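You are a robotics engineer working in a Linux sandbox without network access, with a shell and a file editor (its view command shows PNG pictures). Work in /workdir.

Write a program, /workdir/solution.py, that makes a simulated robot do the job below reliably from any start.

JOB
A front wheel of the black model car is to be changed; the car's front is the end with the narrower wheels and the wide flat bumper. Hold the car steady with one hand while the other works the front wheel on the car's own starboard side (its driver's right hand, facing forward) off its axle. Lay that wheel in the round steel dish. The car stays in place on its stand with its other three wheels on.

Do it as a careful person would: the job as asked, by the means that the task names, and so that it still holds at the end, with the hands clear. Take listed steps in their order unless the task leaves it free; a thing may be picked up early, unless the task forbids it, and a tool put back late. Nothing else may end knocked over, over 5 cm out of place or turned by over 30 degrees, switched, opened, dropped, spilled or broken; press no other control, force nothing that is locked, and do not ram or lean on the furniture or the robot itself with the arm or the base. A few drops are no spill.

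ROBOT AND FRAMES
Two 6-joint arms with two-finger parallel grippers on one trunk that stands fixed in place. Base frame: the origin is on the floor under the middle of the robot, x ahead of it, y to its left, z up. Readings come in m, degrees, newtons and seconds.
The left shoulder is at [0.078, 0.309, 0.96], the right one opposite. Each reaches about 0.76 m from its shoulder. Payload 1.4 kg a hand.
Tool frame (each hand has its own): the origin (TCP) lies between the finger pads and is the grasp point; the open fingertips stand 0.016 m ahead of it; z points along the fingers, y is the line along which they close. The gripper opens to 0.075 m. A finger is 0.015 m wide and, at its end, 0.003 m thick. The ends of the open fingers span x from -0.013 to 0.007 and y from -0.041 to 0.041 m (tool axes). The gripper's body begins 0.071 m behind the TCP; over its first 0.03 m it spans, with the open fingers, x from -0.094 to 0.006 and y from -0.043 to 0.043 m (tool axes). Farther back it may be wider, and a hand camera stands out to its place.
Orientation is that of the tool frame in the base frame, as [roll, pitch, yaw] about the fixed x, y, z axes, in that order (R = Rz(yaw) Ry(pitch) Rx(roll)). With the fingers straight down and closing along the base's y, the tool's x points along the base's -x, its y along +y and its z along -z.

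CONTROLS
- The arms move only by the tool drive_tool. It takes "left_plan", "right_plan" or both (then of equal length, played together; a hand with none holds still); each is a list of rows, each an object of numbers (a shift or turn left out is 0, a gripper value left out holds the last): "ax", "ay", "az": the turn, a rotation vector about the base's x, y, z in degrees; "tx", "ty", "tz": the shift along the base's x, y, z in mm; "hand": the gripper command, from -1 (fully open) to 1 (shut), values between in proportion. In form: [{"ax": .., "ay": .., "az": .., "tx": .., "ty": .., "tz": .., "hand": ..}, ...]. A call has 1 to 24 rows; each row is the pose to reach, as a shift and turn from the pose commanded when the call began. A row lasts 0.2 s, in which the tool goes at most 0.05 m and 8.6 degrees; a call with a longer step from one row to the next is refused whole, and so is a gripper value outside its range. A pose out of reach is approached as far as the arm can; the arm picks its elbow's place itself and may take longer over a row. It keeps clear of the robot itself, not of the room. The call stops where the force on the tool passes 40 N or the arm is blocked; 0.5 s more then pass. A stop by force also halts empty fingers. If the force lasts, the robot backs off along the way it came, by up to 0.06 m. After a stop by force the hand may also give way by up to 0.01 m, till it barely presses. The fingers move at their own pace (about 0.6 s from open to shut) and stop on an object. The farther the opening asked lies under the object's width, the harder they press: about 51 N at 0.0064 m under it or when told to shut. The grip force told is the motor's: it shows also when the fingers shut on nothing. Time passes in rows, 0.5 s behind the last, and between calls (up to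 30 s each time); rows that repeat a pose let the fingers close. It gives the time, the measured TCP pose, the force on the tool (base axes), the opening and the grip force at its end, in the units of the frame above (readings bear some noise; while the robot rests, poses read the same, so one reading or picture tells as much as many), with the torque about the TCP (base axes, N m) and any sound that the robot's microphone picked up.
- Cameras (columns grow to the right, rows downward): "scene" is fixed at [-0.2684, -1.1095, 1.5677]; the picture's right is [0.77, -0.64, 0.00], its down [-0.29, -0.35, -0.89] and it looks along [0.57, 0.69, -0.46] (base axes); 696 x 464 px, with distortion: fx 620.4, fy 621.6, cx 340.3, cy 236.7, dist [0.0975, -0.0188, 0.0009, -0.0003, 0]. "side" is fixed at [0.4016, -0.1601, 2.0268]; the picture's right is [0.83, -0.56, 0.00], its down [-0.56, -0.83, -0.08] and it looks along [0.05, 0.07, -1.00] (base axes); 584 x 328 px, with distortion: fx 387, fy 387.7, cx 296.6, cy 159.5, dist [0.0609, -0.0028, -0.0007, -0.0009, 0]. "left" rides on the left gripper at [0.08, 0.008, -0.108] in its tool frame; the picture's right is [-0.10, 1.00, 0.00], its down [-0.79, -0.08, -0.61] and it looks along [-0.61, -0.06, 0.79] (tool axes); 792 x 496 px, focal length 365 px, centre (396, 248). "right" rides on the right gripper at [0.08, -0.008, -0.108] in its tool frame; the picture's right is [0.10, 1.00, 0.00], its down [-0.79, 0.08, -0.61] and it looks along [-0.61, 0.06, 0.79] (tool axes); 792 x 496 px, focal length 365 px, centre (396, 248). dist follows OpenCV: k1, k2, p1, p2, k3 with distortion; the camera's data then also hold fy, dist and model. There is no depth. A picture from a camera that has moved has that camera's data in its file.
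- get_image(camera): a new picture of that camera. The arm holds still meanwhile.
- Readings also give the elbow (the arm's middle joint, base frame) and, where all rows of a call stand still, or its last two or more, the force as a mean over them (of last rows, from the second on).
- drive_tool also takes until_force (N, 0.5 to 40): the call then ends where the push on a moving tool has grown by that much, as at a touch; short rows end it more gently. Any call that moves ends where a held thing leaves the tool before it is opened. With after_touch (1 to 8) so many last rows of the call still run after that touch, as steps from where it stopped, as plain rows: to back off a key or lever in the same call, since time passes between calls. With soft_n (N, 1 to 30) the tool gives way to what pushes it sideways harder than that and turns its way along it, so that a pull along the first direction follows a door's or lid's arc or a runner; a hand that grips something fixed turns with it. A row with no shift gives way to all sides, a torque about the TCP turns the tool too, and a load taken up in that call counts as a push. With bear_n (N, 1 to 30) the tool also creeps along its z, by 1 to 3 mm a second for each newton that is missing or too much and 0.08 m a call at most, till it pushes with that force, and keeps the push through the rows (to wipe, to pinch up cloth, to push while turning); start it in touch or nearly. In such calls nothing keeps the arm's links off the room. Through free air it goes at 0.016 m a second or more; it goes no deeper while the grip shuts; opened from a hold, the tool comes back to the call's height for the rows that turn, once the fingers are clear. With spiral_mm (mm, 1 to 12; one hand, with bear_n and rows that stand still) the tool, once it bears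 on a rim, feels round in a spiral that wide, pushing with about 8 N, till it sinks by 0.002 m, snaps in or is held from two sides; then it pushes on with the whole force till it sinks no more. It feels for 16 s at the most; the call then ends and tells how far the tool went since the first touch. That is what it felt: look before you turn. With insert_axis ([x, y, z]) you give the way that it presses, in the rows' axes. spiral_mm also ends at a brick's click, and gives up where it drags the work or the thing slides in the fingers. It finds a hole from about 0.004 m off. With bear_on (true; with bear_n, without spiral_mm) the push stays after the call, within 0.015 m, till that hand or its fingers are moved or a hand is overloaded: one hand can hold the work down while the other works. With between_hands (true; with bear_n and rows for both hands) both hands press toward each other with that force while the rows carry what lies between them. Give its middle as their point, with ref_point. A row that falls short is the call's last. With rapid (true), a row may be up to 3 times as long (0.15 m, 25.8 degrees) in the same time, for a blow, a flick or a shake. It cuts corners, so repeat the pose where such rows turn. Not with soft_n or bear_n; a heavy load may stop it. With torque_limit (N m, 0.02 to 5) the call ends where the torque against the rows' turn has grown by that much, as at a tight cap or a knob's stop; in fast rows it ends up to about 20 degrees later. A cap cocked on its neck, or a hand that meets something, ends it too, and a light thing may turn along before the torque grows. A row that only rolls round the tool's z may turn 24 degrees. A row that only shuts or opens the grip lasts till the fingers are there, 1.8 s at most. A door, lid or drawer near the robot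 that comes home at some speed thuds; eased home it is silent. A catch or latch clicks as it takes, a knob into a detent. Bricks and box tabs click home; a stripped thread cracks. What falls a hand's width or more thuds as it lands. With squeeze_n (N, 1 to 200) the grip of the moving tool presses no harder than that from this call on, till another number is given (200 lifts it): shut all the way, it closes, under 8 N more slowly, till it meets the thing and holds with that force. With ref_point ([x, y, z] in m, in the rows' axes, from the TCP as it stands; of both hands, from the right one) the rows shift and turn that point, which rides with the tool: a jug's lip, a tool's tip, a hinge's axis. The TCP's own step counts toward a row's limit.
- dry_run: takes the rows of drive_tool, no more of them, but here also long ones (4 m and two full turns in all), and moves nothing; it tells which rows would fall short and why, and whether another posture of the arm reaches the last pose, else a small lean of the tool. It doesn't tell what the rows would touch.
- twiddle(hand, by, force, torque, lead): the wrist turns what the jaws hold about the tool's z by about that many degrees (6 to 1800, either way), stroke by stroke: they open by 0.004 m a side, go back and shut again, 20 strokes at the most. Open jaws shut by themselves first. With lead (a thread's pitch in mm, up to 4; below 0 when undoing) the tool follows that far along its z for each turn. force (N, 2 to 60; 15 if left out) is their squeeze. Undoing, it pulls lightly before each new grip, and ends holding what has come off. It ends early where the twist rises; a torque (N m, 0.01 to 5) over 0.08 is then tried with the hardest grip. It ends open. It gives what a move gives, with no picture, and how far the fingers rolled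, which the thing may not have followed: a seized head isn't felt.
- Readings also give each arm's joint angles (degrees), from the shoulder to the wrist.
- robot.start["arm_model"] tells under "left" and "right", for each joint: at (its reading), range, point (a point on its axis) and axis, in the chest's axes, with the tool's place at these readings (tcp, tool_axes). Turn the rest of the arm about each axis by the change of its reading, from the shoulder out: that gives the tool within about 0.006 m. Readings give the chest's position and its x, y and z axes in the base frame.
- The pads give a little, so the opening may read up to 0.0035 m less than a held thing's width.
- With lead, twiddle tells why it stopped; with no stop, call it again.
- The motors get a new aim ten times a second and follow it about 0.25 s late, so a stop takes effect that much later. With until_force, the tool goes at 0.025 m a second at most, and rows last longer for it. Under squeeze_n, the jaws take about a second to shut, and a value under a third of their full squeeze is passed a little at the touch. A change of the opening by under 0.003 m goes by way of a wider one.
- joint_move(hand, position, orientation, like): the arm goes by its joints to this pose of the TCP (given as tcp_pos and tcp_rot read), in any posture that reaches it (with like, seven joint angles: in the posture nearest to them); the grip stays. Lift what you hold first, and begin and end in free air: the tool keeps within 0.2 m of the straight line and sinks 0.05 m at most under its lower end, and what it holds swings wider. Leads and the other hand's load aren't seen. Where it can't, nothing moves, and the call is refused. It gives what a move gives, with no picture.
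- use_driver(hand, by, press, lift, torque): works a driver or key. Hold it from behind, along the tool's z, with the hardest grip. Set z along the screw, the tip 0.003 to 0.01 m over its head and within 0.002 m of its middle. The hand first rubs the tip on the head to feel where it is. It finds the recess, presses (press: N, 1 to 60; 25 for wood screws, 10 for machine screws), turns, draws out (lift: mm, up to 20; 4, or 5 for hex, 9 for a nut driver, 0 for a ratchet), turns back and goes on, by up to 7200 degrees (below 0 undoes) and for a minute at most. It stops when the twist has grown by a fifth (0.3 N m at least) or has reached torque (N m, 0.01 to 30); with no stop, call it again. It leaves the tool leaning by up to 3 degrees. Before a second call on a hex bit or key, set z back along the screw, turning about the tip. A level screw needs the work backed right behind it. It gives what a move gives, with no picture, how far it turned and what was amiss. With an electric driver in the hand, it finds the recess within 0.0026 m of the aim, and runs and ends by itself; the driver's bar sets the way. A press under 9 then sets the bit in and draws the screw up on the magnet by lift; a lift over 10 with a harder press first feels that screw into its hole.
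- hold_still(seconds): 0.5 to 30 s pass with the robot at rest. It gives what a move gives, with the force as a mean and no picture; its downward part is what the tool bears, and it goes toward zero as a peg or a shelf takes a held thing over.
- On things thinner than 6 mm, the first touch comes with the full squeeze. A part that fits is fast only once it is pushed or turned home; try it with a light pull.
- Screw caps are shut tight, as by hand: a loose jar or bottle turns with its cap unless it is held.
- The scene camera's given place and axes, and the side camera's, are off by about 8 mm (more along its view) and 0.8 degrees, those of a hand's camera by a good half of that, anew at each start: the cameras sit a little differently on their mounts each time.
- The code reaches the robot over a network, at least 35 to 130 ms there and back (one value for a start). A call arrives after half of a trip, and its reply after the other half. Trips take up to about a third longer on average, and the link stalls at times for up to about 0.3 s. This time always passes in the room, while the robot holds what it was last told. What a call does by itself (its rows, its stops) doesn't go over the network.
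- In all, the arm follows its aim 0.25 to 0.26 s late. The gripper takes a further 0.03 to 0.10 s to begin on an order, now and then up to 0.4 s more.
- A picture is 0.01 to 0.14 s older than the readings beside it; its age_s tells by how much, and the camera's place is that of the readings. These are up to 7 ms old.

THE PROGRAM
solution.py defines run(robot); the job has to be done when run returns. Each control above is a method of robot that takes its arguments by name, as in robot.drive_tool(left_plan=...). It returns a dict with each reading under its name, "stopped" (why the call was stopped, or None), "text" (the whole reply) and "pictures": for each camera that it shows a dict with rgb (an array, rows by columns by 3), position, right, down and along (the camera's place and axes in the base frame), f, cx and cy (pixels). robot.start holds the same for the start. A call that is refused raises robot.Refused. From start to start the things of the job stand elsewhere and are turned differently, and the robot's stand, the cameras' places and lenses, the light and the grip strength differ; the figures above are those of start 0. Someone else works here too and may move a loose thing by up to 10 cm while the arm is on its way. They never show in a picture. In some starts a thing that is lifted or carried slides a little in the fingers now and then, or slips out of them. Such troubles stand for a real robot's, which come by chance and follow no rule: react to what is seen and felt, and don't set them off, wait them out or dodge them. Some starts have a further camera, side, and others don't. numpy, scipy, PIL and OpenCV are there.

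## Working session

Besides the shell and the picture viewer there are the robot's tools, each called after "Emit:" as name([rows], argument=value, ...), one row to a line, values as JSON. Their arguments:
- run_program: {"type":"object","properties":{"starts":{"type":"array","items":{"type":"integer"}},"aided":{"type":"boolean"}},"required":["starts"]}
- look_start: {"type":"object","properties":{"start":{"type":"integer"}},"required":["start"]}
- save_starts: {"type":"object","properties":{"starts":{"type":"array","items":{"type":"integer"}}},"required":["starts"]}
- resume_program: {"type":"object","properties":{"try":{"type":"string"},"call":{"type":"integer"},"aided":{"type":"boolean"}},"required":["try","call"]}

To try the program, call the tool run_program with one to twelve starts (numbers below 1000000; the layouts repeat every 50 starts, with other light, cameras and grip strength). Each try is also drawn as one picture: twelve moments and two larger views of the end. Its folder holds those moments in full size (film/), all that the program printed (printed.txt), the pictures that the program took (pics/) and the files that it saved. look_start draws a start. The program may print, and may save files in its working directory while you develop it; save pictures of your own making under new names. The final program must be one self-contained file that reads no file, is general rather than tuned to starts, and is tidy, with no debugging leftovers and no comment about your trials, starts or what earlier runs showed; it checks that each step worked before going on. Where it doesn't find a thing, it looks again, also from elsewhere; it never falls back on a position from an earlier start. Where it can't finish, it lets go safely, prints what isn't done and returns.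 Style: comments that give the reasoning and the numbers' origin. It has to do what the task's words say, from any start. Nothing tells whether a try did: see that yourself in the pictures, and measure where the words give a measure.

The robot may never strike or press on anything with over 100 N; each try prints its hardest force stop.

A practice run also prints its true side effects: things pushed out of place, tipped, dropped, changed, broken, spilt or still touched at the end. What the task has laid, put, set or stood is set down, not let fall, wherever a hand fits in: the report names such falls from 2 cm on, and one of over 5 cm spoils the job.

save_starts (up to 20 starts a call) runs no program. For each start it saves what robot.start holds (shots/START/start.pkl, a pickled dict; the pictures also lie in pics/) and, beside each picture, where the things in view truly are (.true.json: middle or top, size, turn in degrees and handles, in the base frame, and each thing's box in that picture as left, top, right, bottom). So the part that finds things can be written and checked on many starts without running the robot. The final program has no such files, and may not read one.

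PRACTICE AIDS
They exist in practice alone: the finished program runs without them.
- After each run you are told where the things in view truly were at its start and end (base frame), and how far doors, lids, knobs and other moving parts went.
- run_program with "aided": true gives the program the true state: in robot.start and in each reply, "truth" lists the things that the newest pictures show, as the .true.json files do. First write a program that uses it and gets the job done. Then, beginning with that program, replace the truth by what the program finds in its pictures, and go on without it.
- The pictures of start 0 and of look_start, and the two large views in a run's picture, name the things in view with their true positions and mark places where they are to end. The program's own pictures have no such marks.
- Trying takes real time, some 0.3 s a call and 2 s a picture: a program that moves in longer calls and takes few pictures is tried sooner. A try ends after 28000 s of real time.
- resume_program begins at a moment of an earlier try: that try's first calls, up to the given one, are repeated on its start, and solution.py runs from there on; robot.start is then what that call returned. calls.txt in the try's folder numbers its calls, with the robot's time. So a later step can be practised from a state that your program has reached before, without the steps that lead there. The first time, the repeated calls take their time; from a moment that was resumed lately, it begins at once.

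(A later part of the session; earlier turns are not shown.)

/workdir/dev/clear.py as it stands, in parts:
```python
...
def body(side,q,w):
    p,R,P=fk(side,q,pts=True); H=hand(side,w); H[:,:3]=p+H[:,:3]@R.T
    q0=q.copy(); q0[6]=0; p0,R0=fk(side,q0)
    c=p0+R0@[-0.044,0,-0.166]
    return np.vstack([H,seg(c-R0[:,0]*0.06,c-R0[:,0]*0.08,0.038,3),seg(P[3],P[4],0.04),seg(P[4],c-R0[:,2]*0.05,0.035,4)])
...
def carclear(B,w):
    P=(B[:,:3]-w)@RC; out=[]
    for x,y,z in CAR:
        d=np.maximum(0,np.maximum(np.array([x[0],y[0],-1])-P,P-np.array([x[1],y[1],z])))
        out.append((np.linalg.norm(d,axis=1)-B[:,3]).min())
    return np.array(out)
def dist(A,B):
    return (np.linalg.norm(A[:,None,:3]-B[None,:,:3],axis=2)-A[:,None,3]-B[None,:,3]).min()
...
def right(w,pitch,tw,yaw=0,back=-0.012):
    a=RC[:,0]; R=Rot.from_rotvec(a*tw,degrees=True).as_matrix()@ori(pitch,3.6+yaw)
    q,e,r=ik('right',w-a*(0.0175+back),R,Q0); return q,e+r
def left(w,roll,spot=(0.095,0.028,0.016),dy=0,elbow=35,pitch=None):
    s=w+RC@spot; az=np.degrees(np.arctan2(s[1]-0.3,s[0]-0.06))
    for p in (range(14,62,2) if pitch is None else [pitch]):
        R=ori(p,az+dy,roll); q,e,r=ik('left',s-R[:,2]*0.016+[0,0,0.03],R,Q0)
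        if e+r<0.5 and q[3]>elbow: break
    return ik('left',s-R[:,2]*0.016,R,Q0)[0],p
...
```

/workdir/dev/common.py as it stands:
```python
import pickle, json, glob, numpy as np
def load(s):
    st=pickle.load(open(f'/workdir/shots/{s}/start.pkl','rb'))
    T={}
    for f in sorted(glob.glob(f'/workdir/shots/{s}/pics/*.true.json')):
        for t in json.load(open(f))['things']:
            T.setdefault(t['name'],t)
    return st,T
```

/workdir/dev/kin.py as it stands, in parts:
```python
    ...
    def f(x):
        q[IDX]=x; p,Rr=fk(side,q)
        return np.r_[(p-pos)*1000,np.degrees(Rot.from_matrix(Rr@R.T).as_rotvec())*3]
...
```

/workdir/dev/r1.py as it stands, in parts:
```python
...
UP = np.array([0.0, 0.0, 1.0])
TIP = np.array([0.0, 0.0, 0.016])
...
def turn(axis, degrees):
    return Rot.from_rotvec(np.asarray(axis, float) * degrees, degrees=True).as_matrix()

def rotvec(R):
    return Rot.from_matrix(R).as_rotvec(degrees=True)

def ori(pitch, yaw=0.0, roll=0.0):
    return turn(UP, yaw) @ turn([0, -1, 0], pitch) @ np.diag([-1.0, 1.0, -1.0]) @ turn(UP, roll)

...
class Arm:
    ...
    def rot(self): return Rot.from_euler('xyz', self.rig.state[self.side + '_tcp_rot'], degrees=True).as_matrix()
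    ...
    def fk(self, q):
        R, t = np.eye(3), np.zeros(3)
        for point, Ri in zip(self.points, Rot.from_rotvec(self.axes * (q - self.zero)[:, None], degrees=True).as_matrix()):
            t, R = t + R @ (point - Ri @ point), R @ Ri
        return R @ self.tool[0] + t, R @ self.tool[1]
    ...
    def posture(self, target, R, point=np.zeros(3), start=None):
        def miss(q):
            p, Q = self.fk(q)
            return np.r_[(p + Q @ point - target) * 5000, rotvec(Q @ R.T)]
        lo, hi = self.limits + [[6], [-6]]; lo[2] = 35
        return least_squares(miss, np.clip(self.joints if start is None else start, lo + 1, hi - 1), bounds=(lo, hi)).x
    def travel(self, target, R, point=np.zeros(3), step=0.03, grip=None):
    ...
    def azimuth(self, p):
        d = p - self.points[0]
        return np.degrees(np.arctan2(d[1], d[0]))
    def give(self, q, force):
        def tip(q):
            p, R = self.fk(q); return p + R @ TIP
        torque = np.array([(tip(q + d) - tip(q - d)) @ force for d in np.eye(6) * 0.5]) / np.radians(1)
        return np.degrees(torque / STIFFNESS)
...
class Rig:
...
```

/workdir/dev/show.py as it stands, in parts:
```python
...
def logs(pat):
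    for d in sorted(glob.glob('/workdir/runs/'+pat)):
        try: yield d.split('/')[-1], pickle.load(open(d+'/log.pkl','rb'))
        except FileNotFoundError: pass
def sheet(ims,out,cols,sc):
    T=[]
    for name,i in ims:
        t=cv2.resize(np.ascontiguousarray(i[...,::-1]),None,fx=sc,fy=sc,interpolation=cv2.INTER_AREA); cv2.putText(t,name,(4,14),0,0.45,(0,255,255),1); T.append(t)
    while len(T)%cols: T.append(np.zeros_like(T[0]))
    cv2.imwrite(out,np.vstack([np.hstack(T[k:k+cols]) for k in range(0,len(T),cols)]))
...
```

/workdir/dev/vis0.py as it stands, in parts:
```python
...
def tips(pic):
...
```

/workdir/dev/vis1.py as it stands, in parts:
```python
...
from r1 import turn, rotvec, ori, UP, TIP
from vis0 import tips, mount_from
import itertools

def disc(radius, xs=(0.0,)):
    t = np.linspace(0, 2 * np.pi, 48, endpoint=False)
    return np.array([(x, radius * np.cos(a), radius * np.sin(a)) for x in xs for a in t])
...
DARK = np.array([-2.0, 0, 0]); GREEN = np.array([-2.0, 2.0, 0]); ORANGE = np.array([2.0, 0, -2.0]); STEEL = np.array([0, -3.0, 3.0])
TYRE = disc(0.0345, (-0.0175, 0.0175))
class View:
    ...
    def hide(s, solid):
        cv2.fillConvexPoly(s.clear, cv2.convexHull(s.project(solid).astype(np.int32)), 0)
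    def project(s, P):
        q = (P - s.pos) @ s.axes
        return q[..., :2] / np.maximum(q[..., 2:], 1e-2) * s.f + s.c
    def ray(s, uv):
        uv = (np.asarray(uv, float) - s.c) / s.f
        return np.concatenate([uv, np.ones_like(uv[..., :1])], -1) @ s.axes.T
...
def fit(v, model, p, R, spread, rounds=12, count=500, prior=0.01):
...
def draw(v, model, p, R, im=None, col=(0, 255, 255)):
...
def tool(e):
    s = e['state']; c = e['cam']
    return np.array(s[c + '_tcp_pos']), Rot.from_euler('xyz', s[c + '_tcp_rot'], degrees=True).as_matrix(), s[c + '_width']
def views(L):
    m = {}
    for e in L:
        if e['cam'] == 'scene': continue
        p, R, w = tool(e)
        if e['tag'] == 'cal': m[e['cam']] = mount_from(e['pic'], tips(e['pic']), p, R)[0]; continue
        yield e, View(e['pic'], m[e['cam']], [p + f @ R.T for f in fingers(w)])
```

View /workdir/pics/m1.png

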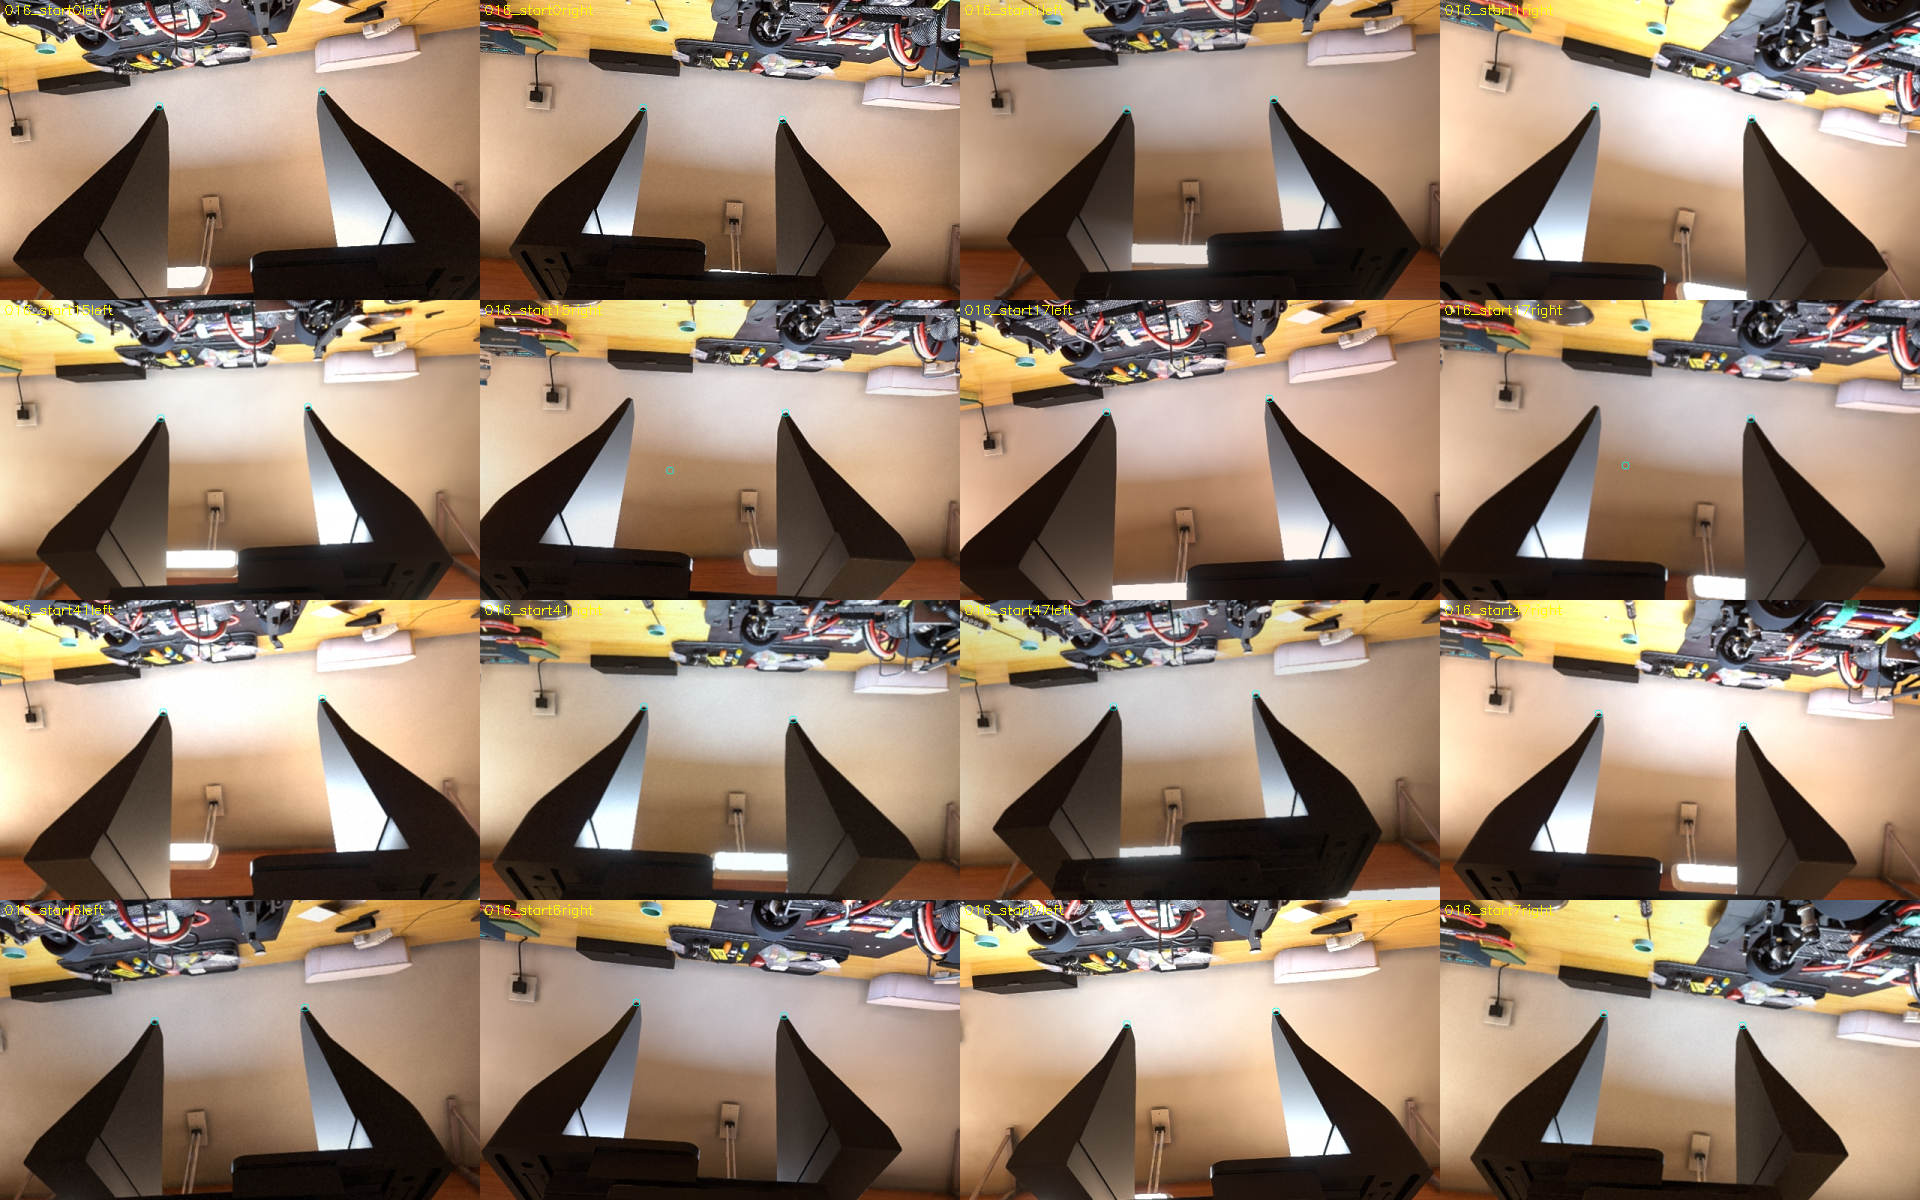

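```bash
cd /workdir && python - <<'E'
s=open('dev/vis1.py').read()
s=s.replace('from vis0 import tips, mount_from\n','')
s=s.replace("mount_from(e['pic'], tips(e['pic']), p, R)[0]","mount_from(View(e['pic']), p, R)[0]")
s+='''
def mount_from(v, p, R):
    grey = np.exp(v.log).mean(2); A, b = [], []
    for y in (-0.0385, 0.0385):
        P = p + R @ [0.003, y, 0.016]
        u0, v0 = (v.project(P) - 45).astype(int)
        patch = grey[v0:v0 + 100, u0:u0 + 90]
        labels, _ = ndi.label(patch < 0.55 * np.median(patch[:50]))
        rows, cols = np.nonzero(labels == labels[-1, patch[-1].argmin()])
        d = v.ray([u0 + cols[rows <= rows.min() + 3].mean(), v0 + rows.min()])
        A.append(np.eye(3) - np.outer(d, d) / (d @ d)); b.append(A[-1] @ (P - v.pos))
    x, res = np.linalg.lstsq(np.vstack(A), np.concatenate(b), rcond=None)[:2]
    return v.axes.T @ x, np.sqrt(res[0])
'''
open('dev/vis1.py','w').write(s)
E
cat > dev/t_dish.py <<'E'
import sys,time; sys.path.insert(0,'/workdir/dev')
from vis1 import *; from show import *
np.set_printoptions(precision=2,suppress=True,linewidth=200)
WHEEL=[(TYRE,DARK,90),(disc(0.023,(-0.016,)),-DARK,60)]
DISH=[(disc(0.073)[:,::-1],STEEL,80)]
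ims=[]; I=np.eye(3)
for n,L in list(logs('016*'))+list(logs('012*')):
    print(n,[ (mount_from(View(e['pic']),*tool(e)[:2])[0]*1000,round(mount_from(View(e['pic']),*tool(e)[:2])[1]*1000,2)) for e in L if e['tag']=='cal'])
    for e,v in views(L):
        if e['cam']=='right' and e['tag'] in ('survey','dish','low','released','end'):
            d=np.r_[e['truth']['steel parts dish']['centre'][:2],0.892]
            tp,tR,w=tool(e); x=''
            if 0.05<w<0.072:
                pw,Rw,sc,parts=fit(v,WHEEL,tp+tR@[-.003,0,.007],tR@ori(80).T,[.005,.005,.005,8,8,8]); v.hide(pw+1.05*TYRE@Rw.T); x=(tR.T@(pw-tp)*1000).round(),tR.T@Rw[:,0],parts
            p,R,sc,parts=fit(v,DISH,d,I,[.02,.02,.015,2,2,0])
            print('  ',e['tag'],((p-d)*1000).round(),rotvec(R).round(1),round(sc,2),*x)
            im=draw(v,DISH,p,R)
            if x: draw(v,WHEEL,pw,Rw,im)
            ims.append((n+e['tag'],im[:360,170:650]))
sheet(ims[:20],'/workdir/pics/m1.png',5,0.8)
E
python dev/t_dish.py
```

```text
016_start0 [(array([ 2.18,  9.98, 10.36]), np.float64(7.47)), (array([ 3.64,  0.18, -4.79]), np.float64(0.13))]
   survey [3. 6. 9.] [-0.4 -0.3 -0. ] 0.86
   dish [ 1. -2.  1.] [ 0.4  0.6 -0. ] 0.51 [-1.  1.  7.] [-0.15  0.01  0.99] [0.69 0.6 ]
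   low [ 0. -2. -0.] [ 0.5  0.2 -0. ] 0.68 [-1.  2.  7.] [-0.14  0.01  0.99] [0.67 0.65]
   released [ 2.  0. -0.] [ 1.1  0.5 -0. ] 0.63
   end [3. 7. 9.] [-0.2 -0.3 -0. ] 0.87
016_start1 [(array([-1.3 ,  3.49,  1.72]), np.float64(0.47)), (array([ 0.75, -0.7 , 10.52]), np.float64(0.38))]
   survey [  1. -20.  16.] [ 1.5 -0.7 -0. ] 0.88
   dish [-1. -1.  3.] [-0.2 -1.  -0. ] 0.4 [-5.  1. 15.] [-0.15 -0.    0.99] [0.69 0.56]
   low [-5. -4.  1.] [ 1.8 -3.  -0. ] 0.48 [-3. -2.  7.] [-0.13  0.05  0.99] [0.45 0.4 ]
   released [-4. -1.  1.] [ 1.4 -1.6 -0. ] 0.51
   end [  0. -20.  17.] [ 1.5 -0.6 -0. ] 0.87
016_start15 [(array([ 1.78, -0.96,  3.03]), np.float64(0.06)), (array([ 1.31, 10.17,  2.23]), np.float64(10.05))]
   survey [-17.  -4.  -7.] [-1.  2.  0.] 0.88
   dish [-1.  2.  8.] [-2.   1.3  0. ] 0.41 [-17.  -4.  -4.] [-0.06 -0.04  1.  ] [0.44 0.38]
   low [2. 4. 9.] [-3.2  1.1  0. ] 0.43 [-12.   1.   3.] [-0.26 -0.16  0.95] [0.22 0.26]
   released [ 3.  6. 11.] [-1.5  1.8  0. ] 0.47
   end [-17.  -4.  -7.] [-1.   2.1  0. ] 0.88
016_start17 [(array([ 4.41,  1.07, 17.18]), np.float64(0.21)), (array([ 1.33, -0.81, 10.71]), np.float64(0.03))]
   survey [-1. -0.  9.] [-0.7 -1.  -0. ] 0.87
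016_start41 [(array([1.12, 8.63, 8.16]), np.float64(10.07)), (array([-0.17, -0.72,  4.18]), np.float64(0.19))]
   survey [-6. 11. -6.] [-1.4  1.1  0. ] 0.87
   dish [-0. -1.  1.] [-0.6  0.9 -0. ] 0.55 [-3.  0. 11.] [-0.24 -0.01  0.97] [0.7 0.6]
   dish [4. 1. 2.] [-1.6  1.6  0. ] 0.6 [-2.  4. 14.] [-0.23  0.02  0.97] [0.65 0.6 ]
   low [ 4.  1. -0.] [-2.1  1.9 -0. ] 0.67 [-2. -0. 17.] [-0.25 -0.04  0.97] [0.58 0.4 ]
   released [7. 3. 1.] [-2.2  2.4 -0. ] 0.63
   end [-36.  -1.  -4.] [ 0.1 -1.2  0. ] 0.18
016_start47 [(array([ 6.67,  5.91, -1.52]), np.float64(0.04)), (array([ 2.47, -3.89,  1.21]), np.float64(0.01))]
   survey [-11. -21.  -3.] [-0.9  0.3  0. ] 0.73
   dish [-1.  2.  4.] [-0.6  0.2 -0. ] 0.56 [-3.  1.  8.] [-0.17 -0.04  0.99] [0.68 0.51]
   low [-1.  2.  3.] [-1.3  0.2  0. ] 0.63 [-2.  1.  7.] [-0.17 -0.04  0.99] [0.52 0.43]
   released [-2.  3.  3.] [-1.4  0.3  0. ] 0.67
   end [-10. -22.  -6.] [-0.6  0.6 -0. ] 0.72
016_start6 [(array([ 4.16, -2.21,  6.1 ]), np.float64(0.31)), (array([4.49, 1.92, 2.14]), np.float64(0.11))]
   survey [-1.  6.  5.] [ 0.3 -0.7  0. ] 0.86
   dish [-1. -1.  1.] [-0.7  0.7  0. ] 0.44 [-2.  0.  8.] [-0.14  0.04  0.99] [0.66 0.65]
   low [-1. -2. -1.] [ 1.8  0.5 -0. ] 0.47 [-1.  1.  3.] [-0.1  -0.03  0.99] [0.49 0.46]
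   released [1. 0. 0.] [0.7 0.9 0. ] 0.53
   end [-1.  7.  6.] [ 0.4 -0.3  0. ] 0.88
016_start7 [(array([-2.1 , -3.37,  4.94]), np.float64(0.48)), (array([ 2.77, -3.43, -5.57]), np.float64(0.11))]
   survey [  7. -20.  30.] [-2.7 -2.8 -0. ] 0.87
   dish [15. -3. 18.] [-1.7 -3.9  0. ] 0.57 [-6.  2.  8.] [-0.22  0.01  0.98] [0.65 0.55]
   dish [ 5. -3.  6.] [-0.7 -2.   0. ] 0.59 [-6.  2.  8.] [-0.22  0.02  0.98] [0.67 0.61]
   dish [ 4. -3.  8.] [-0.2 -2.3  0. ] 0.59 [-6.  1.  8.] [-0.22  0.02  0.98] [0.67 0.64]
   low [ 3. -2.  5.] [-0.8 -2.7  0. ] 0.6 [-6.  1.  8.] [-0.21  0.02  0.98] [0.6  0.66]
   released [3. 1. 5.] [-0.4 -3.   0. ] 0.68
   end [  5. -23.  29.] [-2.9 -3.1 -0. ] 0.87
012_start13 [(array([0.95, 0.96, 4.63]), np.float64(0.25)), (array([ 0.64, -1.23,  1.38]), np.float64(0.6))]
   survey [  2. -32.  19.] [-2.  -1.8 -0. ] 0.88
   dish [22. -8. 44.] [-2.1 -4.4 -0. ] 0.55 [-1.  2.  5.] [-0.28 -0.01  0.96] [0.45 0.73]
   low [ 7. -5.  9.] [-2.2 -1.6  0. ] 0.67 [-1.  1.  4.] [-0.28 -0.03  0.96] [0.37 0.49]
   released [ 4. -6. 10.] [-2.1 -0.5  0. ] 0.67
   end [ -1. -33.  19.] [-2.2 -1.1  0. ] 0.87
012_start2 [(array([-3.78,  1.34,  0.31]), np.float64(0.12)), (array([ 4.51, -0.36,  0.55]), np.float64(0.49))]
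   survey [-1.  2.  5.] [ 0.4  0.1 -0. ] 0.9
   dish [ 1. -5.  2.] [-0.4  0.7 -0. ] 0.54 [-2.  3.  6.] [-0.23  0.    0.97] [0.54 0.77]
   low [ 2. -6.  1.] [-0.2 -0.2  0. ] 0.69 [-2.  3.  5.] [-0.23  0.    0.97] [0.53 0.37]
   released [ 1. -6.  2.] [-0. -1. -0.] 0.63
   end [0. 4. 6.] [ 0.4 -0.5 -0. ] 0.89
012_start41 [(array([1.11, 8.6 , 8.22]), np.float64(10.06)), (array([-0.08, -0.66,  4.13]), np.float64(0.17))]
   survey [-4. 11. -7.] [-1.4  0.8  0. ] 0.87
   dish [7. 3. 3.] [-2.6  0.8 -0. ] 0.52
```

View /workdir/pics/m1.png

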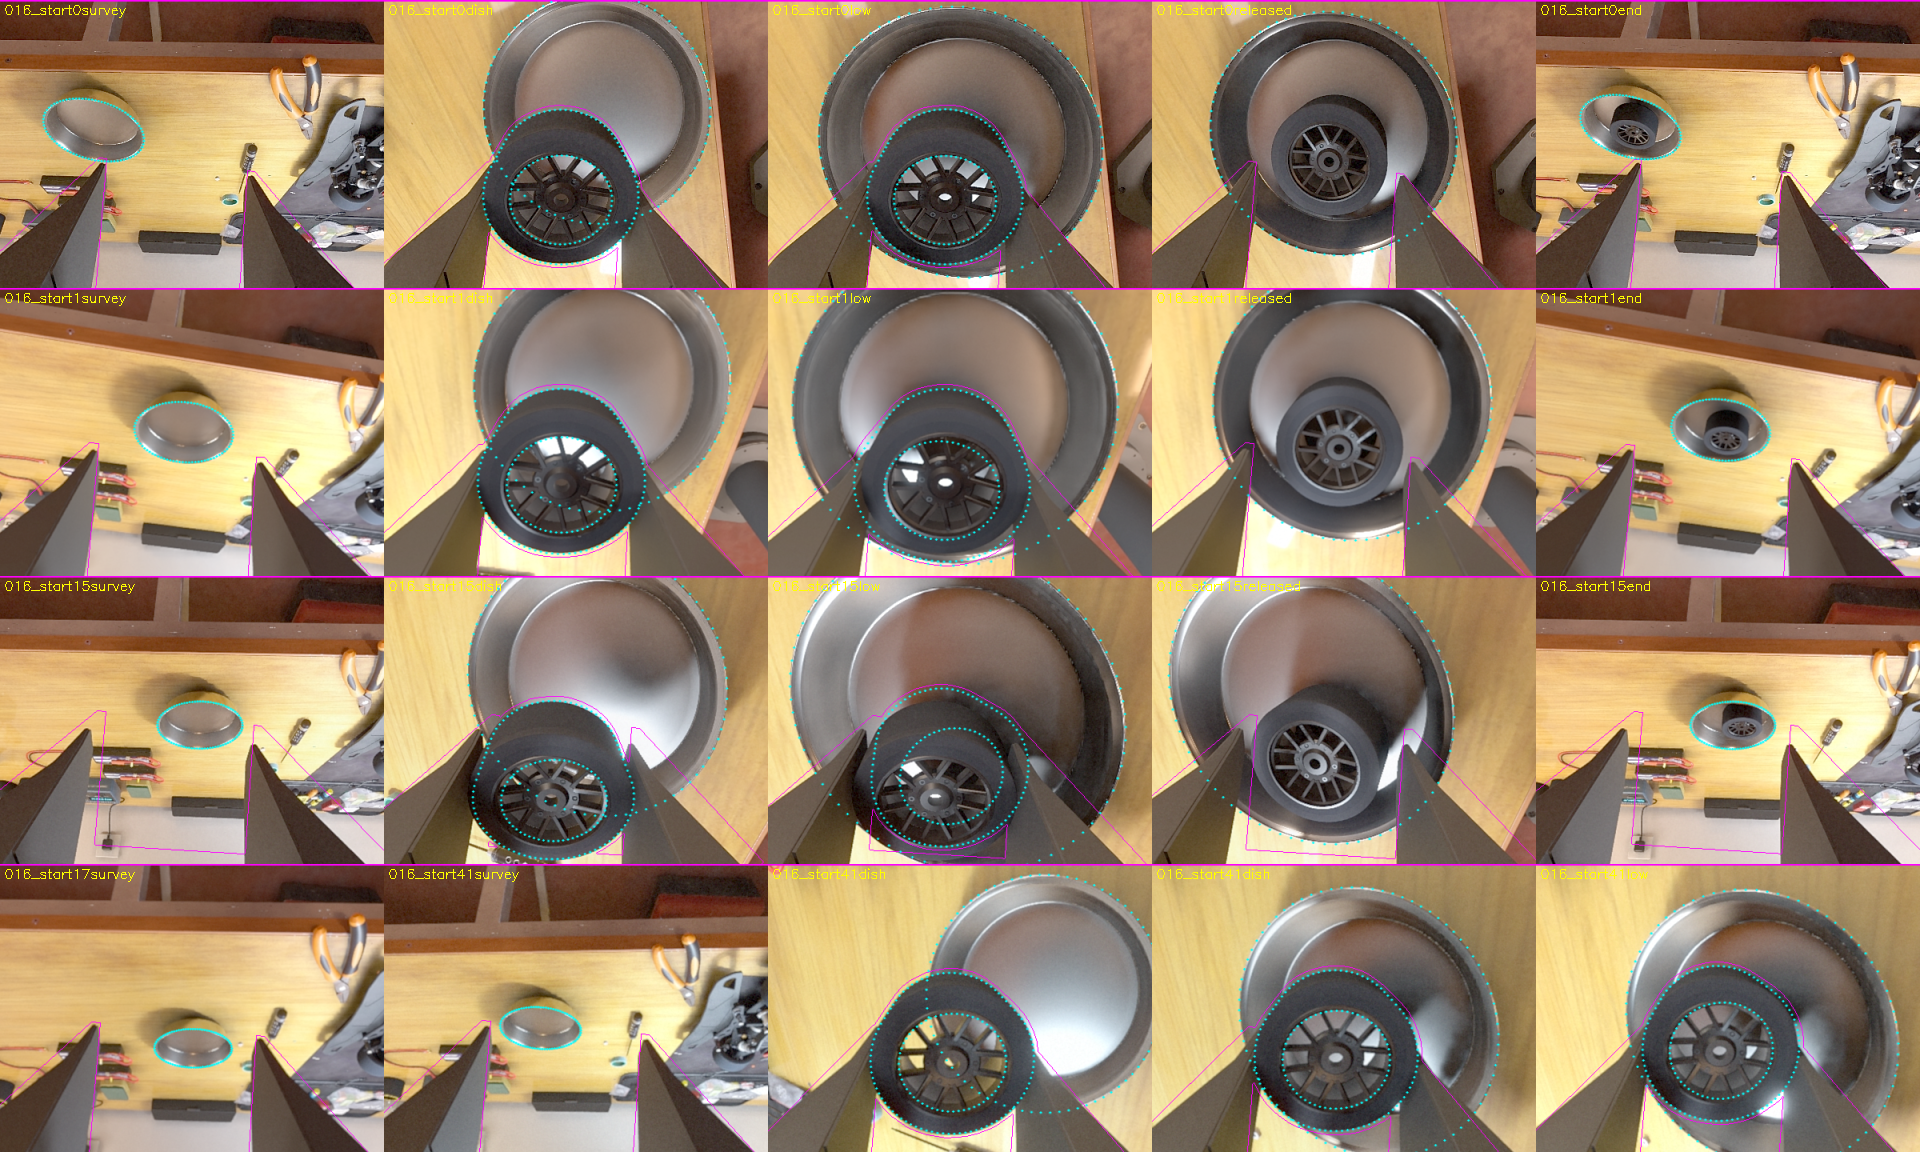

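```bash
cd /workdir && python - <<'E'
s=open('dev/vis1.py').read()
s=s.replace("labels == labels[-1, patch[-1].argmin()])","labels == np.bincount(labels[labels > 0]).argmax())")
open('dev/vis1.py','w').write(s)
import sys; sys.path.insert(0,'dev')
from vis1 import *; from show import *
np.set_printoptions(precision=1,suppress=True,linewidth=200)
for n,L in logs('01[1-6]*'):
    print(n,[ (mount_from(View(e['pic']),*tool(e)[:2])[0]*1000,round(mount_from(View(e['pic']),*tool(e)[:2])[1]*1000,2)) for e in L if e['tag']=='cal'])
E
cat dev/clear.py | head -80
```

```text
011_start25 [(array([1.5, 6.3, 8.1]), np.float64(0.15)), (array([-2.,  7., 15.]), np.float64(10.16))]
011_start41 [(array([-2.6,  1.2, 13.3]), np.float64(0.03)), (array([-0. , -0.6,  4.1]), np.float64(0.18))]
012_start13 [(array([0.9, 1. , 4.6]), np.float64(0.25)), (array([ 0.1,  6.2, 10.9]), np.float64(12.66))]
012_start2 [(array([-3.8,  1.3,  0.3]), np.float64(0.12)), (array([ 4.5, -0.4,  0.6]), np.float64(0.49))]
012_start41 [(array([-2.5,  1.2, 13.4]), np.float64(0.02)), (array([-0.1, -0.7,  4.1]), np.float64(0.17))]
013_start25 []
013_start41 []
014_start41 []
015_start25 []
016_start0 [(array([-1.1,  4.1, 16.9]), np.float64(0.21)), (array([ 3.6,  0.2, -4.8]), np.float64(0.13))]
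016_start1 [(array([-1.3,  3.5,  1.7]), np.float64(0.47)), (array([ 0.7, -0.7, 10.5]), np.float64(0.38))]
016_start15 [(array([ 1.8, -1. ,  3. ]), np.float64(0.06)), (array([ 5.6,  2.8, 10.8]), np.float64(0.54))]
016_start17 [(array([ 4.4,  1.1, 17.2]), np.float64(0.21)), (array([ 1.3, -0.8, 10.7]), np.float64(0.03))]
016_start41 [(array([-2.5,  1.2, 13.3]), np.float64(0.03)), (array([-0.2, -0.7,  4.2]), np.float64(0.19))]
016_start47 [(array([ 6.7,  5.9, -1.5]), np.float64(0.04)), (array([ 0.8,  5.3, 10.8]), np.float64(14.66))]
016_start6 [(array([ 4.2, -2.2,  6.1]), np.float64(0.31)), (array([4.5, 1.9, 2.1]), np.float64(0.11))]
016_start7 [(array([-2.1, -3.4,  4.9]), np.float64(0.48)), (array([ 3.8,  4.8, 13.9]), np.float64(13.9))]
from kin import *
from scipy.spatial import cKDTree
import itertools
def box(x,y,z,d=0.008):
    g=[np.linspace(a,b,max(2,int((b-a)/d)+1)) for a,b in (x,y,z)]
    return np.stack(np.meshgrid(*g),-1).reshape(-1,3)
def seg(a,b,r,n=12): 
    P=np.linspace(a,b,n); return np.c_[P,np.full(n,r)]
def Z(P): return np.c_[P,np.zeros(len(P))]
def hand(side,w):
    S=[Z(box((-0.094,0.006),(-0.043,0.043),(-0.101,-0.071),0.012))]
    for t in np.linspace(0.3,1,7):
        for s in (-1,1):
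            P=box((-0.013-0.075*t*t,0.005),(w/2,w/2+0.003+0.022*t),(0.016-0.087*t,)*2,0.012); P[:,1]*=s; S.append(Z(P))
    S.append(seg([-0.044,0,-0.11],[-0.044,0,-0.18],0.031))
    c=[0.083,0.008 if side=='left' else -0.008,-0.115]
    S.append(seg([-0.02,0,-0.13],c,0.007)); S.append(np.array([c+[0.018]]))
    return np.vstack(S)
def body(side,q,w):
    p,R,P=fk(side,q,pts=True); H=hand(side,w); H[:,:3]=p+H[:,:3]@R.T
    q0=q.copy(); q0[6]=0; p0,R0=fk(side,q0)
    c=p0+R0@[-0.044,0,-0.166]
    return np.vstack([H,seg(c-R0[:,0]*0.06,c-R0[:,0]*0.08,0.038,3),seg(P[3],P[4],0.04),seg(P[4],c-R0[:,2]*0.05,0.035,4)])
CAR=[((-0.005,0.055),(0.06,0.23),0.03),((0.15,0.21),(0.06,0.23),0.03),((0.08,0.125),(0.09,0.15),0.03),((0.02,0.17),(0.055,0.075),0.038),((0.09,0.15),(0.14,0.22),0.06),((0.06,0.15),(0.185,0.195),0.10),((-0.0175,0.0175),(-0.025,0.025),0.035),((0.05,0.15),(-0.01,0),0.036),((-0.03,0.23),(0.28,0.31),0.07)]
RC=Rot.from_euler('z',3.6,degrees=True).as_matrix()
def carclear(B,w):
    P=(B[:,:3]-w)@RC; out=[]
    for x,y,z in CAR:
        d=np.maximum(0,np.maximum(np.array([x[0],y[0],-1])-P,P-np.array([x[1],y[1],z])))
        out.append((np.linalg.norm(d,axis=1)-B[:,3]).min())
    return np.array(out)
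def dist(A,B):
    return (np.linalg.norm(A[:,None,:3]-B[None,:,:3],axis=2)-A[:,None,3]-B[None,:,3]).min()
Q0=[0,40,0,80,30,90,0]
def right(w,pitch,tw,yaw=0,back=-0.012):
    a=RC[:,0]; R=Rot.from_rotvec(a*tw,degrees=True).as_matrix()@ori(pitch,3.6+yaw)
    q,e,r=ik('right',w-a*(0.0175+back),R,Q0); return q,e+r
def left(w,roll,spot=(0.095,0.028,0.016),dy=0,elbow=35,pitch=None):
    s=w+RC@spot; az=np.degrees(np.arctan2(s[1]-0.3,s[0]-0.06))
    for p in (range(14,62,2) if pitch is None else [pitch]):
        R=ori(p,az+dy,roll); q,e,r=ik('left',s-R[:,2]*0.016+[0,0,0.03],R,Q0)
        if e+r<0.5 and q[3]>elbow: break
    return ik('left',s-R[:,2]*0.016,R,Q0)[0],p
if __name__=='__main__':
    np.set_printoptions(precision=0,suppress=True,linewidth=200)
    w=np.array([0.478,-0.047,0.896])
    print('blocked case',[round(1000*dist(body('left',left(w,45,pitch=47)[0],0),body('right',right(w,55,0,back=b)[0],0.075))) for b in (0.05,0.03,-0.01)])
    print('ok case',1000*dist(body('left',left(w,35,pitch=50)[0],0),body('right',right(w,62,25)[0],0.075)))
    w=np.array([0.528,-0.097,0.896]); print('ok 41',1000*dist(body('left',left(w,55,pitch=52)[0],0),body('right',right(w,72,20)[0],0.075)))
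    RS=[(72,20),(80,20),(72,35),(80,35),(88,20)]
    for xy in [(0.528,-0.097),(0.528,0.003),(0.428,-0.097),(0.428,0.003)]:
        w=np.r_[xy,0.896]; print(xy,[(r,right(w,*r)[0][4].round(),round(right(w,*r,back=0.05)[1])) for r in RS])
        BR=[body('right',right(w,*r)[0],0.075) for r in RS]
        for roll in (-110,-90,-70,55,70,80,90,110):
            q,p=left(w,roll); B=body('left',q,0)
            print('  roll',roll,'pitch',p,'car',carclear(B,w)*1000,'arm',np.array([dist(B,b) for b in BR])*1000)
```

```bash
cd /workdir && python - <<'E'
import sys; sys.path.insert(0,'dev')
from vis1 import *; from show import *
ims=[]
for n,L in logs('01[1-6]*'):
  for e in L:
    if e['tag']=='cal' and e['cam']=='right':
      v=View(e['pic']); p,R,_=tool(e); grey=np.exp(v.log).mean(2)
      P=p+R@[0.003,-0.0385,0.016]; u0,v0=(v.project(P)-45).astype(int); patch=grey[v0:v0+100,u0:u0+90]
      im=v.rgb[v0:v0+100,u0:u0+90].copy(); m=im.copy(); m[patch<0.55*np.median(patch[:50])]=(255,0,0)
      ims.append((n[4:],np.hstack([im,m])))
sheet(ims,'pics/m1.png',5,1.6)
E
```

```text
(no output)
```

View /workdir/pics/m1.png

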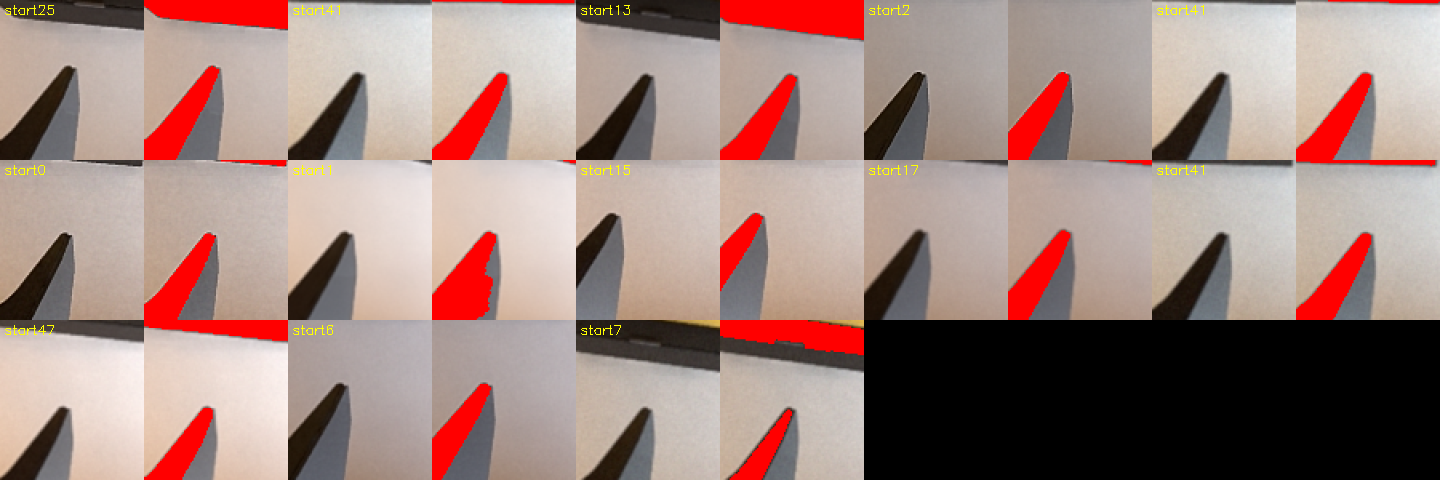

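```bash
cd /workdir/dev && cat > t_plan.py <<'E'
import sys
import clear as C
from r1 import *
from common import load
np.set_printoptions(precision=0,suppress=True,linewidth=200)
for xy in [(0.528,-0.097),(0.528,-0.047),(0.478,-0.097)]:
    w=np.r_[xy,0.896]; RS=[(82,14,-0.012),(82,14,0),(76,20,-0.012),(72,20,-0.012),(80,20,-0.006),(76,20,-0.006),(76,28,-0.006),(72,20,-0.006),(72,28,-0.006)]
    BR=[C.body('right',C.right(w,r[0],r[1],back=r[2])[0],0.075) for r in RS]
    for roll in (45,55,62,70):
        q,p=C.left(w,roll,spot=(0.09,0.025,0.016)); B=C.body('left',q,0)
        print(xy,'roll',roll,'pitch',p,'car',(C.carclear(B,w)*1000).min().round(),'arm',np.array([C.dist(B,b) for b in BR])*1000)
class Fake: pass
def level(A,target,point,axis,start,elbow):
    def miss(q):
        p,Q=A.fk(q); return np.r_[(p+Q@point-target)*5000,(Q@axis+UP)*57,0.02*(q-start)]
    lo,hi=A.limits+[[6],[-6]]; lo[2]=elbow
    q=least_squares(miss,np.clip(start,lo+1,hi-1),bounds=(lo,hi)).x; p,Q=A.fk(q)
    return q,np.degrees(np.arccos(-(Q@axis)[2])),Q
for s in (13,41,47,4,0,6,25,2):
    st,T=load(s); f=Fake(); f.start=st; g=Rig(f); A=g.right
    d=np.r_[T['steel parts dish']['centre'][:2],0.885]
    for pitch in (82,76,70):
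        axis=ori(pitch).T@[1,0,0]; point=axis*0.012
        out=[]
        for roll in (-100,100):
            q0=A.posture(d,ori(20,A.azimuth(d),roll),point)
            q,t,Q=level(A,d,point,axis,q0,30); out+=[q,round(t),'camz',round((Q@[0.08,0,-0.12])[2]*1000)]
        print(s,round(np.linalg.norm((d-A.points[0])[:2]),3),pitch,*out)
print(A.limits)
E
python t_plan.py
```

```text
(0.528, -0.097) roll 45 pitch 50 car 5.0 arm [26. 35. 23. 19. 28. 27. 26. 25. 25.]
(0.528, -0.097) roll 55 pitch 48 car 4.0 arm [28. 36. 20. 15. 28. 26. 24. 21. 19.]
(0.528, -0.097) roll 62 pitch 48 car 3.0 arm [24. 33. 13.  7. 25. 19. 17. 13. 10.]
(0.528, -0.097) roll 70 pitch 46 car 4.0 arm [19. 29.  9.  7. 19. 14. 10. 10.  6.]
(0.528, -0.047) roll 45 pitch 44 car 11.0 arm [30. 38. 27. 26. 32. 30. 30. 29. 29.]
(0.528, -0.047) roll 55 pitch 42 car 11.0 arm [33. 41. 28. 23. 34. 33. 31. 29. 28.]
(0.528, -0.047) roll 62 pitch 42 car 9.0 arm [33. 40. 24. 16. 33. 29. 28. 22. 22.]
(0.528, -0.047) roll 70 pitch 40 car 8.0 arm [28. 40. 19. 13. 31. 24. 23. 19. 17.]
(0.478, -0.097) roll 45 pitch 40 car 11.0 arm [40. 48. 36. 34. 42. 40. 39. 39. 38.]
(0.478, -0.097) roll 55 pitch 40 car 8.0 arm [40. 47. 31. 23. 40. 37. 36. 29. 28.]
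(0.478, -0.097) roll 62 pitch 38 car 8.0 arm [36. 48. 24. 17. 38. 30. 30. 23. 24.]
(0.478, -0.097) roll 70 pitch 38 car 7.0 arm [27. 39. 18. 12. 29. 23. 21. 17. 15.]
13 0.64 82 [   1.   67.   30.   57.   98. -112.] 24 camz 129 [-11.  67.  30.  57.  82. 112.] 24 camz 129
13 0.64 76 [   2.   67.   30.   56.  103. -112.] 21 camz 133 [-12.  67.  30.  56.  77. 112.] 21 camz 133
13 0.64 70 [   3.   68.   30.   55.  109. -112.] 19 camz 136 [-13.  68.  30.  55.  71. 112.] 19 camz 136
41 0.618 82 [ -10.   65.   30.   63.   98. -112.] 19 camz 131 [-22.  65.  30.  63.  82. 112.] 19 camz 131
41 0.618 76 [  -8.   66.   30.   62.  104. -112.] 16 camz 136 [-23.  66.  30.  62.  76. 112.] 16 camz 136
41 0.618 70 [  -7.   67.   30.   62.  110. -112.] 14 camz 139 [-24.  67.  30.  62.  71. 112.] 14 camz 139
47 0.645 82 [ -11.   67.   30.   55.   98. -112.] 25 camz 128 [-22.  67.  30.  55.  82. 112.] 25 camz 128
47 0.645 76 [  -9.   68.   30.   54.  103. -112.] 23 camz 132 [-23.  68.  30.  54.  77. 112.] 23 camz 132
47 0.645 70 [  -8.   68.   30.   54.  109. -112.] 21 camz 135 [-25.  68.  30.  54.  71. 112.] 21 camz 135
4 0.605 82 [  -1.   65.   30.   66.   98. -112.] 16 camz 132 [-14.  65.  30.  67.  82. 112.] 16 camz 132
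4 0.605 76 [   0.   66.   30.   66.  104. -112.] 13 camz 137 [-15.  66.  30.  66.  76. 112.] 13 camz 137
4 0.605 70 [   2.   66.   30.   65.  110. -112.] 11 camz 140 [-16.  66.  30.  65.  70. 112.] 11 camz 140
0 0.534 82 [ -20.   61.   34.   82.   97. -112.] 1 camz 130 [-34.  61.  34.  82.  83. 112.] 1 camz 130
0 0.534 76 [ -19.   56.   44.   74.  103. -112.] 0 camz 136 [-35.  56.  44.  74.  77. 112.] 0 camz 136
0 0.534 70 [ -17.   53.   53.   67.  109. -112.] 0 camz 140 [-37.  53.  53.  67.  71. 112.] 0 camz 140
6 0.53 82 [ -21.   59.   36.   81.   97. -112.] 0 camz 130 [-34.  59.  36.  81.  83. 112.] 0 camz 130
6 0.53 76 [ -19.   55.   47.   73.  103. -112.] 0 camz 136 [-36.  54.  47.  73.  77. 112.] 0 camz 136
6 0.53 70 [ -18.   51.   56.   66.  109. -112.] 0 camz 140 [-38.  51.  56.  66.  71. 112.] 0 camz 140
25 0.42 82 [  -1.   28.   90.   59.   97. -111.] 0 camz 130 [-18.  28.  90.  59.  83. 111.] 0 camz 130
25 0.42 76 [   1.   26.   95.   54.  103. -112.] 0 camz 136 [-20.  26.  95.  54.  77. 112.] 0 camz 136
25 0.42 70 [   3.   25.  100.   48.  109. -112.] 0 camz 140 [-22.  25. 100.  48.  71. 112.] 0 camz 140
2 0.483 82 [ -13.   43.   67.   68.   97. -112.] 0 camz 130 [-28.  43.  67.  68.  83. 112.] 0 camz 130
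2 0.483 76 [ -11.   40.   73.   62.  103. -112.] 0 camz 136 [-29.  40.  73.  62.  77. 112.] 0 camz 136
2 0.483 70 [  -9.   38.   78.   56.  109. -112.] 0 camz 140 [-31.  38.  78.  56.  71. 112.] 0 camz 140
[[-148.  -88.    2.  -88.    2. -118.]
 [ 173.  118.  175.   88.  178.  118.]]
```

```bash
cd /workdir && cut -c1-420 runs/016_start41/printed.txt | head -12; cut -c1-420 runs/016_start47/printed.txt | head -8; sed -n 22,45p runs/016_start47/calls.txt | tr '\n' ';'
```

```text
!! 34.5 ['row 1 (row 1: the arm would meet the other arm; short by 0.005 m and 0.0 degrees)'] None None
!! 35.3 ['row 1 (row 1: the arm would meet the other arm; short by 0.005 m and 0.0 degrees)'] None None
!! 36.1 ['row 1 (row 1: the arm would meet the other arm; short by 0.006 m and 0.0 degrees)'] None None
!! 37.4 ['row 2 (row 2: the arm would meet the other arm; short by 0.007 m and 1.0 degrees)'] None None
L [ 37.  60.  42.  33.  90. -62.] [ 3. -1. -8.] 15 [-1.6  0.4  6.8] face [ 4. -0. -4.] 0.3
!! 46.2 [] None pop
[(2, 6), (5, 10), (5, 7), (6, 9), (5, 8), (6, 8), (6, 8), (9, 14), (2, 3)] car [-7. -3.  0.] -93.0
over [ 6.  7. 28.] 0.0686
over [ -2.  -1. -18.] 0.0686
down 3 [0.658, -0.475, 0.896] 30
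end [0.312, -0.404, 1.101] 41 [0.63, -0.448, 0.871]
!! 37.4 ['row 4 (row 4: the arm would meet the other arm; short by 0.012 m and 1.0 degrees)'] None None
L [ 33.  57.  42.  40.  91. -62.] [ 4. -4.  1.] 15 [-7.6  2.1 11.3] face [-5.  3.  2.] 0.15
!! 42.0 [] None pop
[(2, 3), (5, 7), (8, 9), (4, 4)] car [1. 0. 0.] -90.0
over [ 1.  5. 13.] 0.0689
down 3 [0.694, -0.481, 0.9] 38
end [0.671, -0.477, 0.9] 41 [0.68, -0.48, 0.871]
22 27.8 s get_image;23 28.8 s drive_tool;24 29.5 s drive_tool;25 30.3 s drive_tool;26 31.1 s drive_tool;27 31.9 s drive_tool;28 31.9 s get_image;29 33.2 s drive_tool;30 34.0 s drive_tool;31 34.3 s get_image;32 35.1 s drive_tool;33 35.9 s drive_tool;34 36.0 s get_image;35 37.4 s drive_tool;36 38.8 s drive_tool;37 38.9 s get_image;38 39.7 s drive_tool;39 40.5 s drive_tool;40 41.2 s drive_tool;41 42.0 s drive_tool;42 42.1 s get_image;43 43.5 s drive_tool;44 43.5 s get_image;45 45.4 s drive_tool;
```

```bash
cd /workdir && cat > dev/job_dry.py <<'E'
import re
def run(robot):
    g = Rig(robot); L, Rr = g.left, g.right
    RC = turn(UP, 3.6); a = RC[:, 0]
    w = np.array(g.T['model car']['centre']) + [-.106, -.116, -.04]
    face = w - a * 0.0175
    R = turn(a, 14) @ ori(76, 3.6)
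    Rr.travel(face - a * 0.09 + UP * 0.12, R); Rr.travel(face - a * 0.09, R)
    spot = w + RC @ [0.09, 0.025, 0.016]
    RL = L.fk(L.posture(spot + UP * 0.02, ori(24, L.azimuth(spot), 55), TIP))[1]
    L.travel([0.36, 0.17, 1.08], ori(45)); L.travel(spot - RL[:, 2] * 0.03 + UP * 0.05, RL, TIP, grip=1)
    def row(A, p, Q): return dict(zip(('tx', 'ty', 'tz', 'ax', 'ay', 'az'), map(float, np.r_[(p - A.pos) * 1000, rotvec(Q @ A.rot.T)])))
    RS = [(82, 14), (76, 0), (76, 10), (76, 20), (76, 30), (70, 10), (70, 20), (70, 30)]
    print(RS)
    for X, dy, roll in [(0.09, 0, 35), (0.09, 0, 45), (0.09, 0, 55), (0.09, 0, 62), (0.09, 0, 75), (0.10, 0, 45), (0.10, 0, 55), (0.09, -10, 45), (0.09, -10, 55)]:
        spot = w + RC @ [X, 0.025, 0.016]
        RL = L.fk(L.posture(spot + UP * 0.02, ori(24, L.azimuth(spot) + dy, roll), TIP))[1]
        q = L.posture(spot, RL, TIP); F = RC @ [0.5, -0.15, -1]; N = min(15, 6.7 / np.abs(L.give(q, F)).max())
        lrow = row(L, *L.fk(q + L.give(q, F * N))); out = []
        for pitch, tw in RS:
            R = turn(a, tw) @ ori(pitch, 3.6); depths = np.arange(-40, 52, 4)
            r = robot.dry_run(left_plan=[lrow] * len(depths), right_plan=[row(Rr, face + a * d / 1000, R) for d in depths])
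            m = re.search(r'rows? (\d+)', r['text'])
            out.append(int(depths[int(m.group(1)) - 1]) if m else None)
        print(X, dy, roll, q.round(), round(N), out)
    print(r['text'][:500])
E
cat dev/r1.py dev/job_dry.py > solution.py
```

```text
(no output)
```

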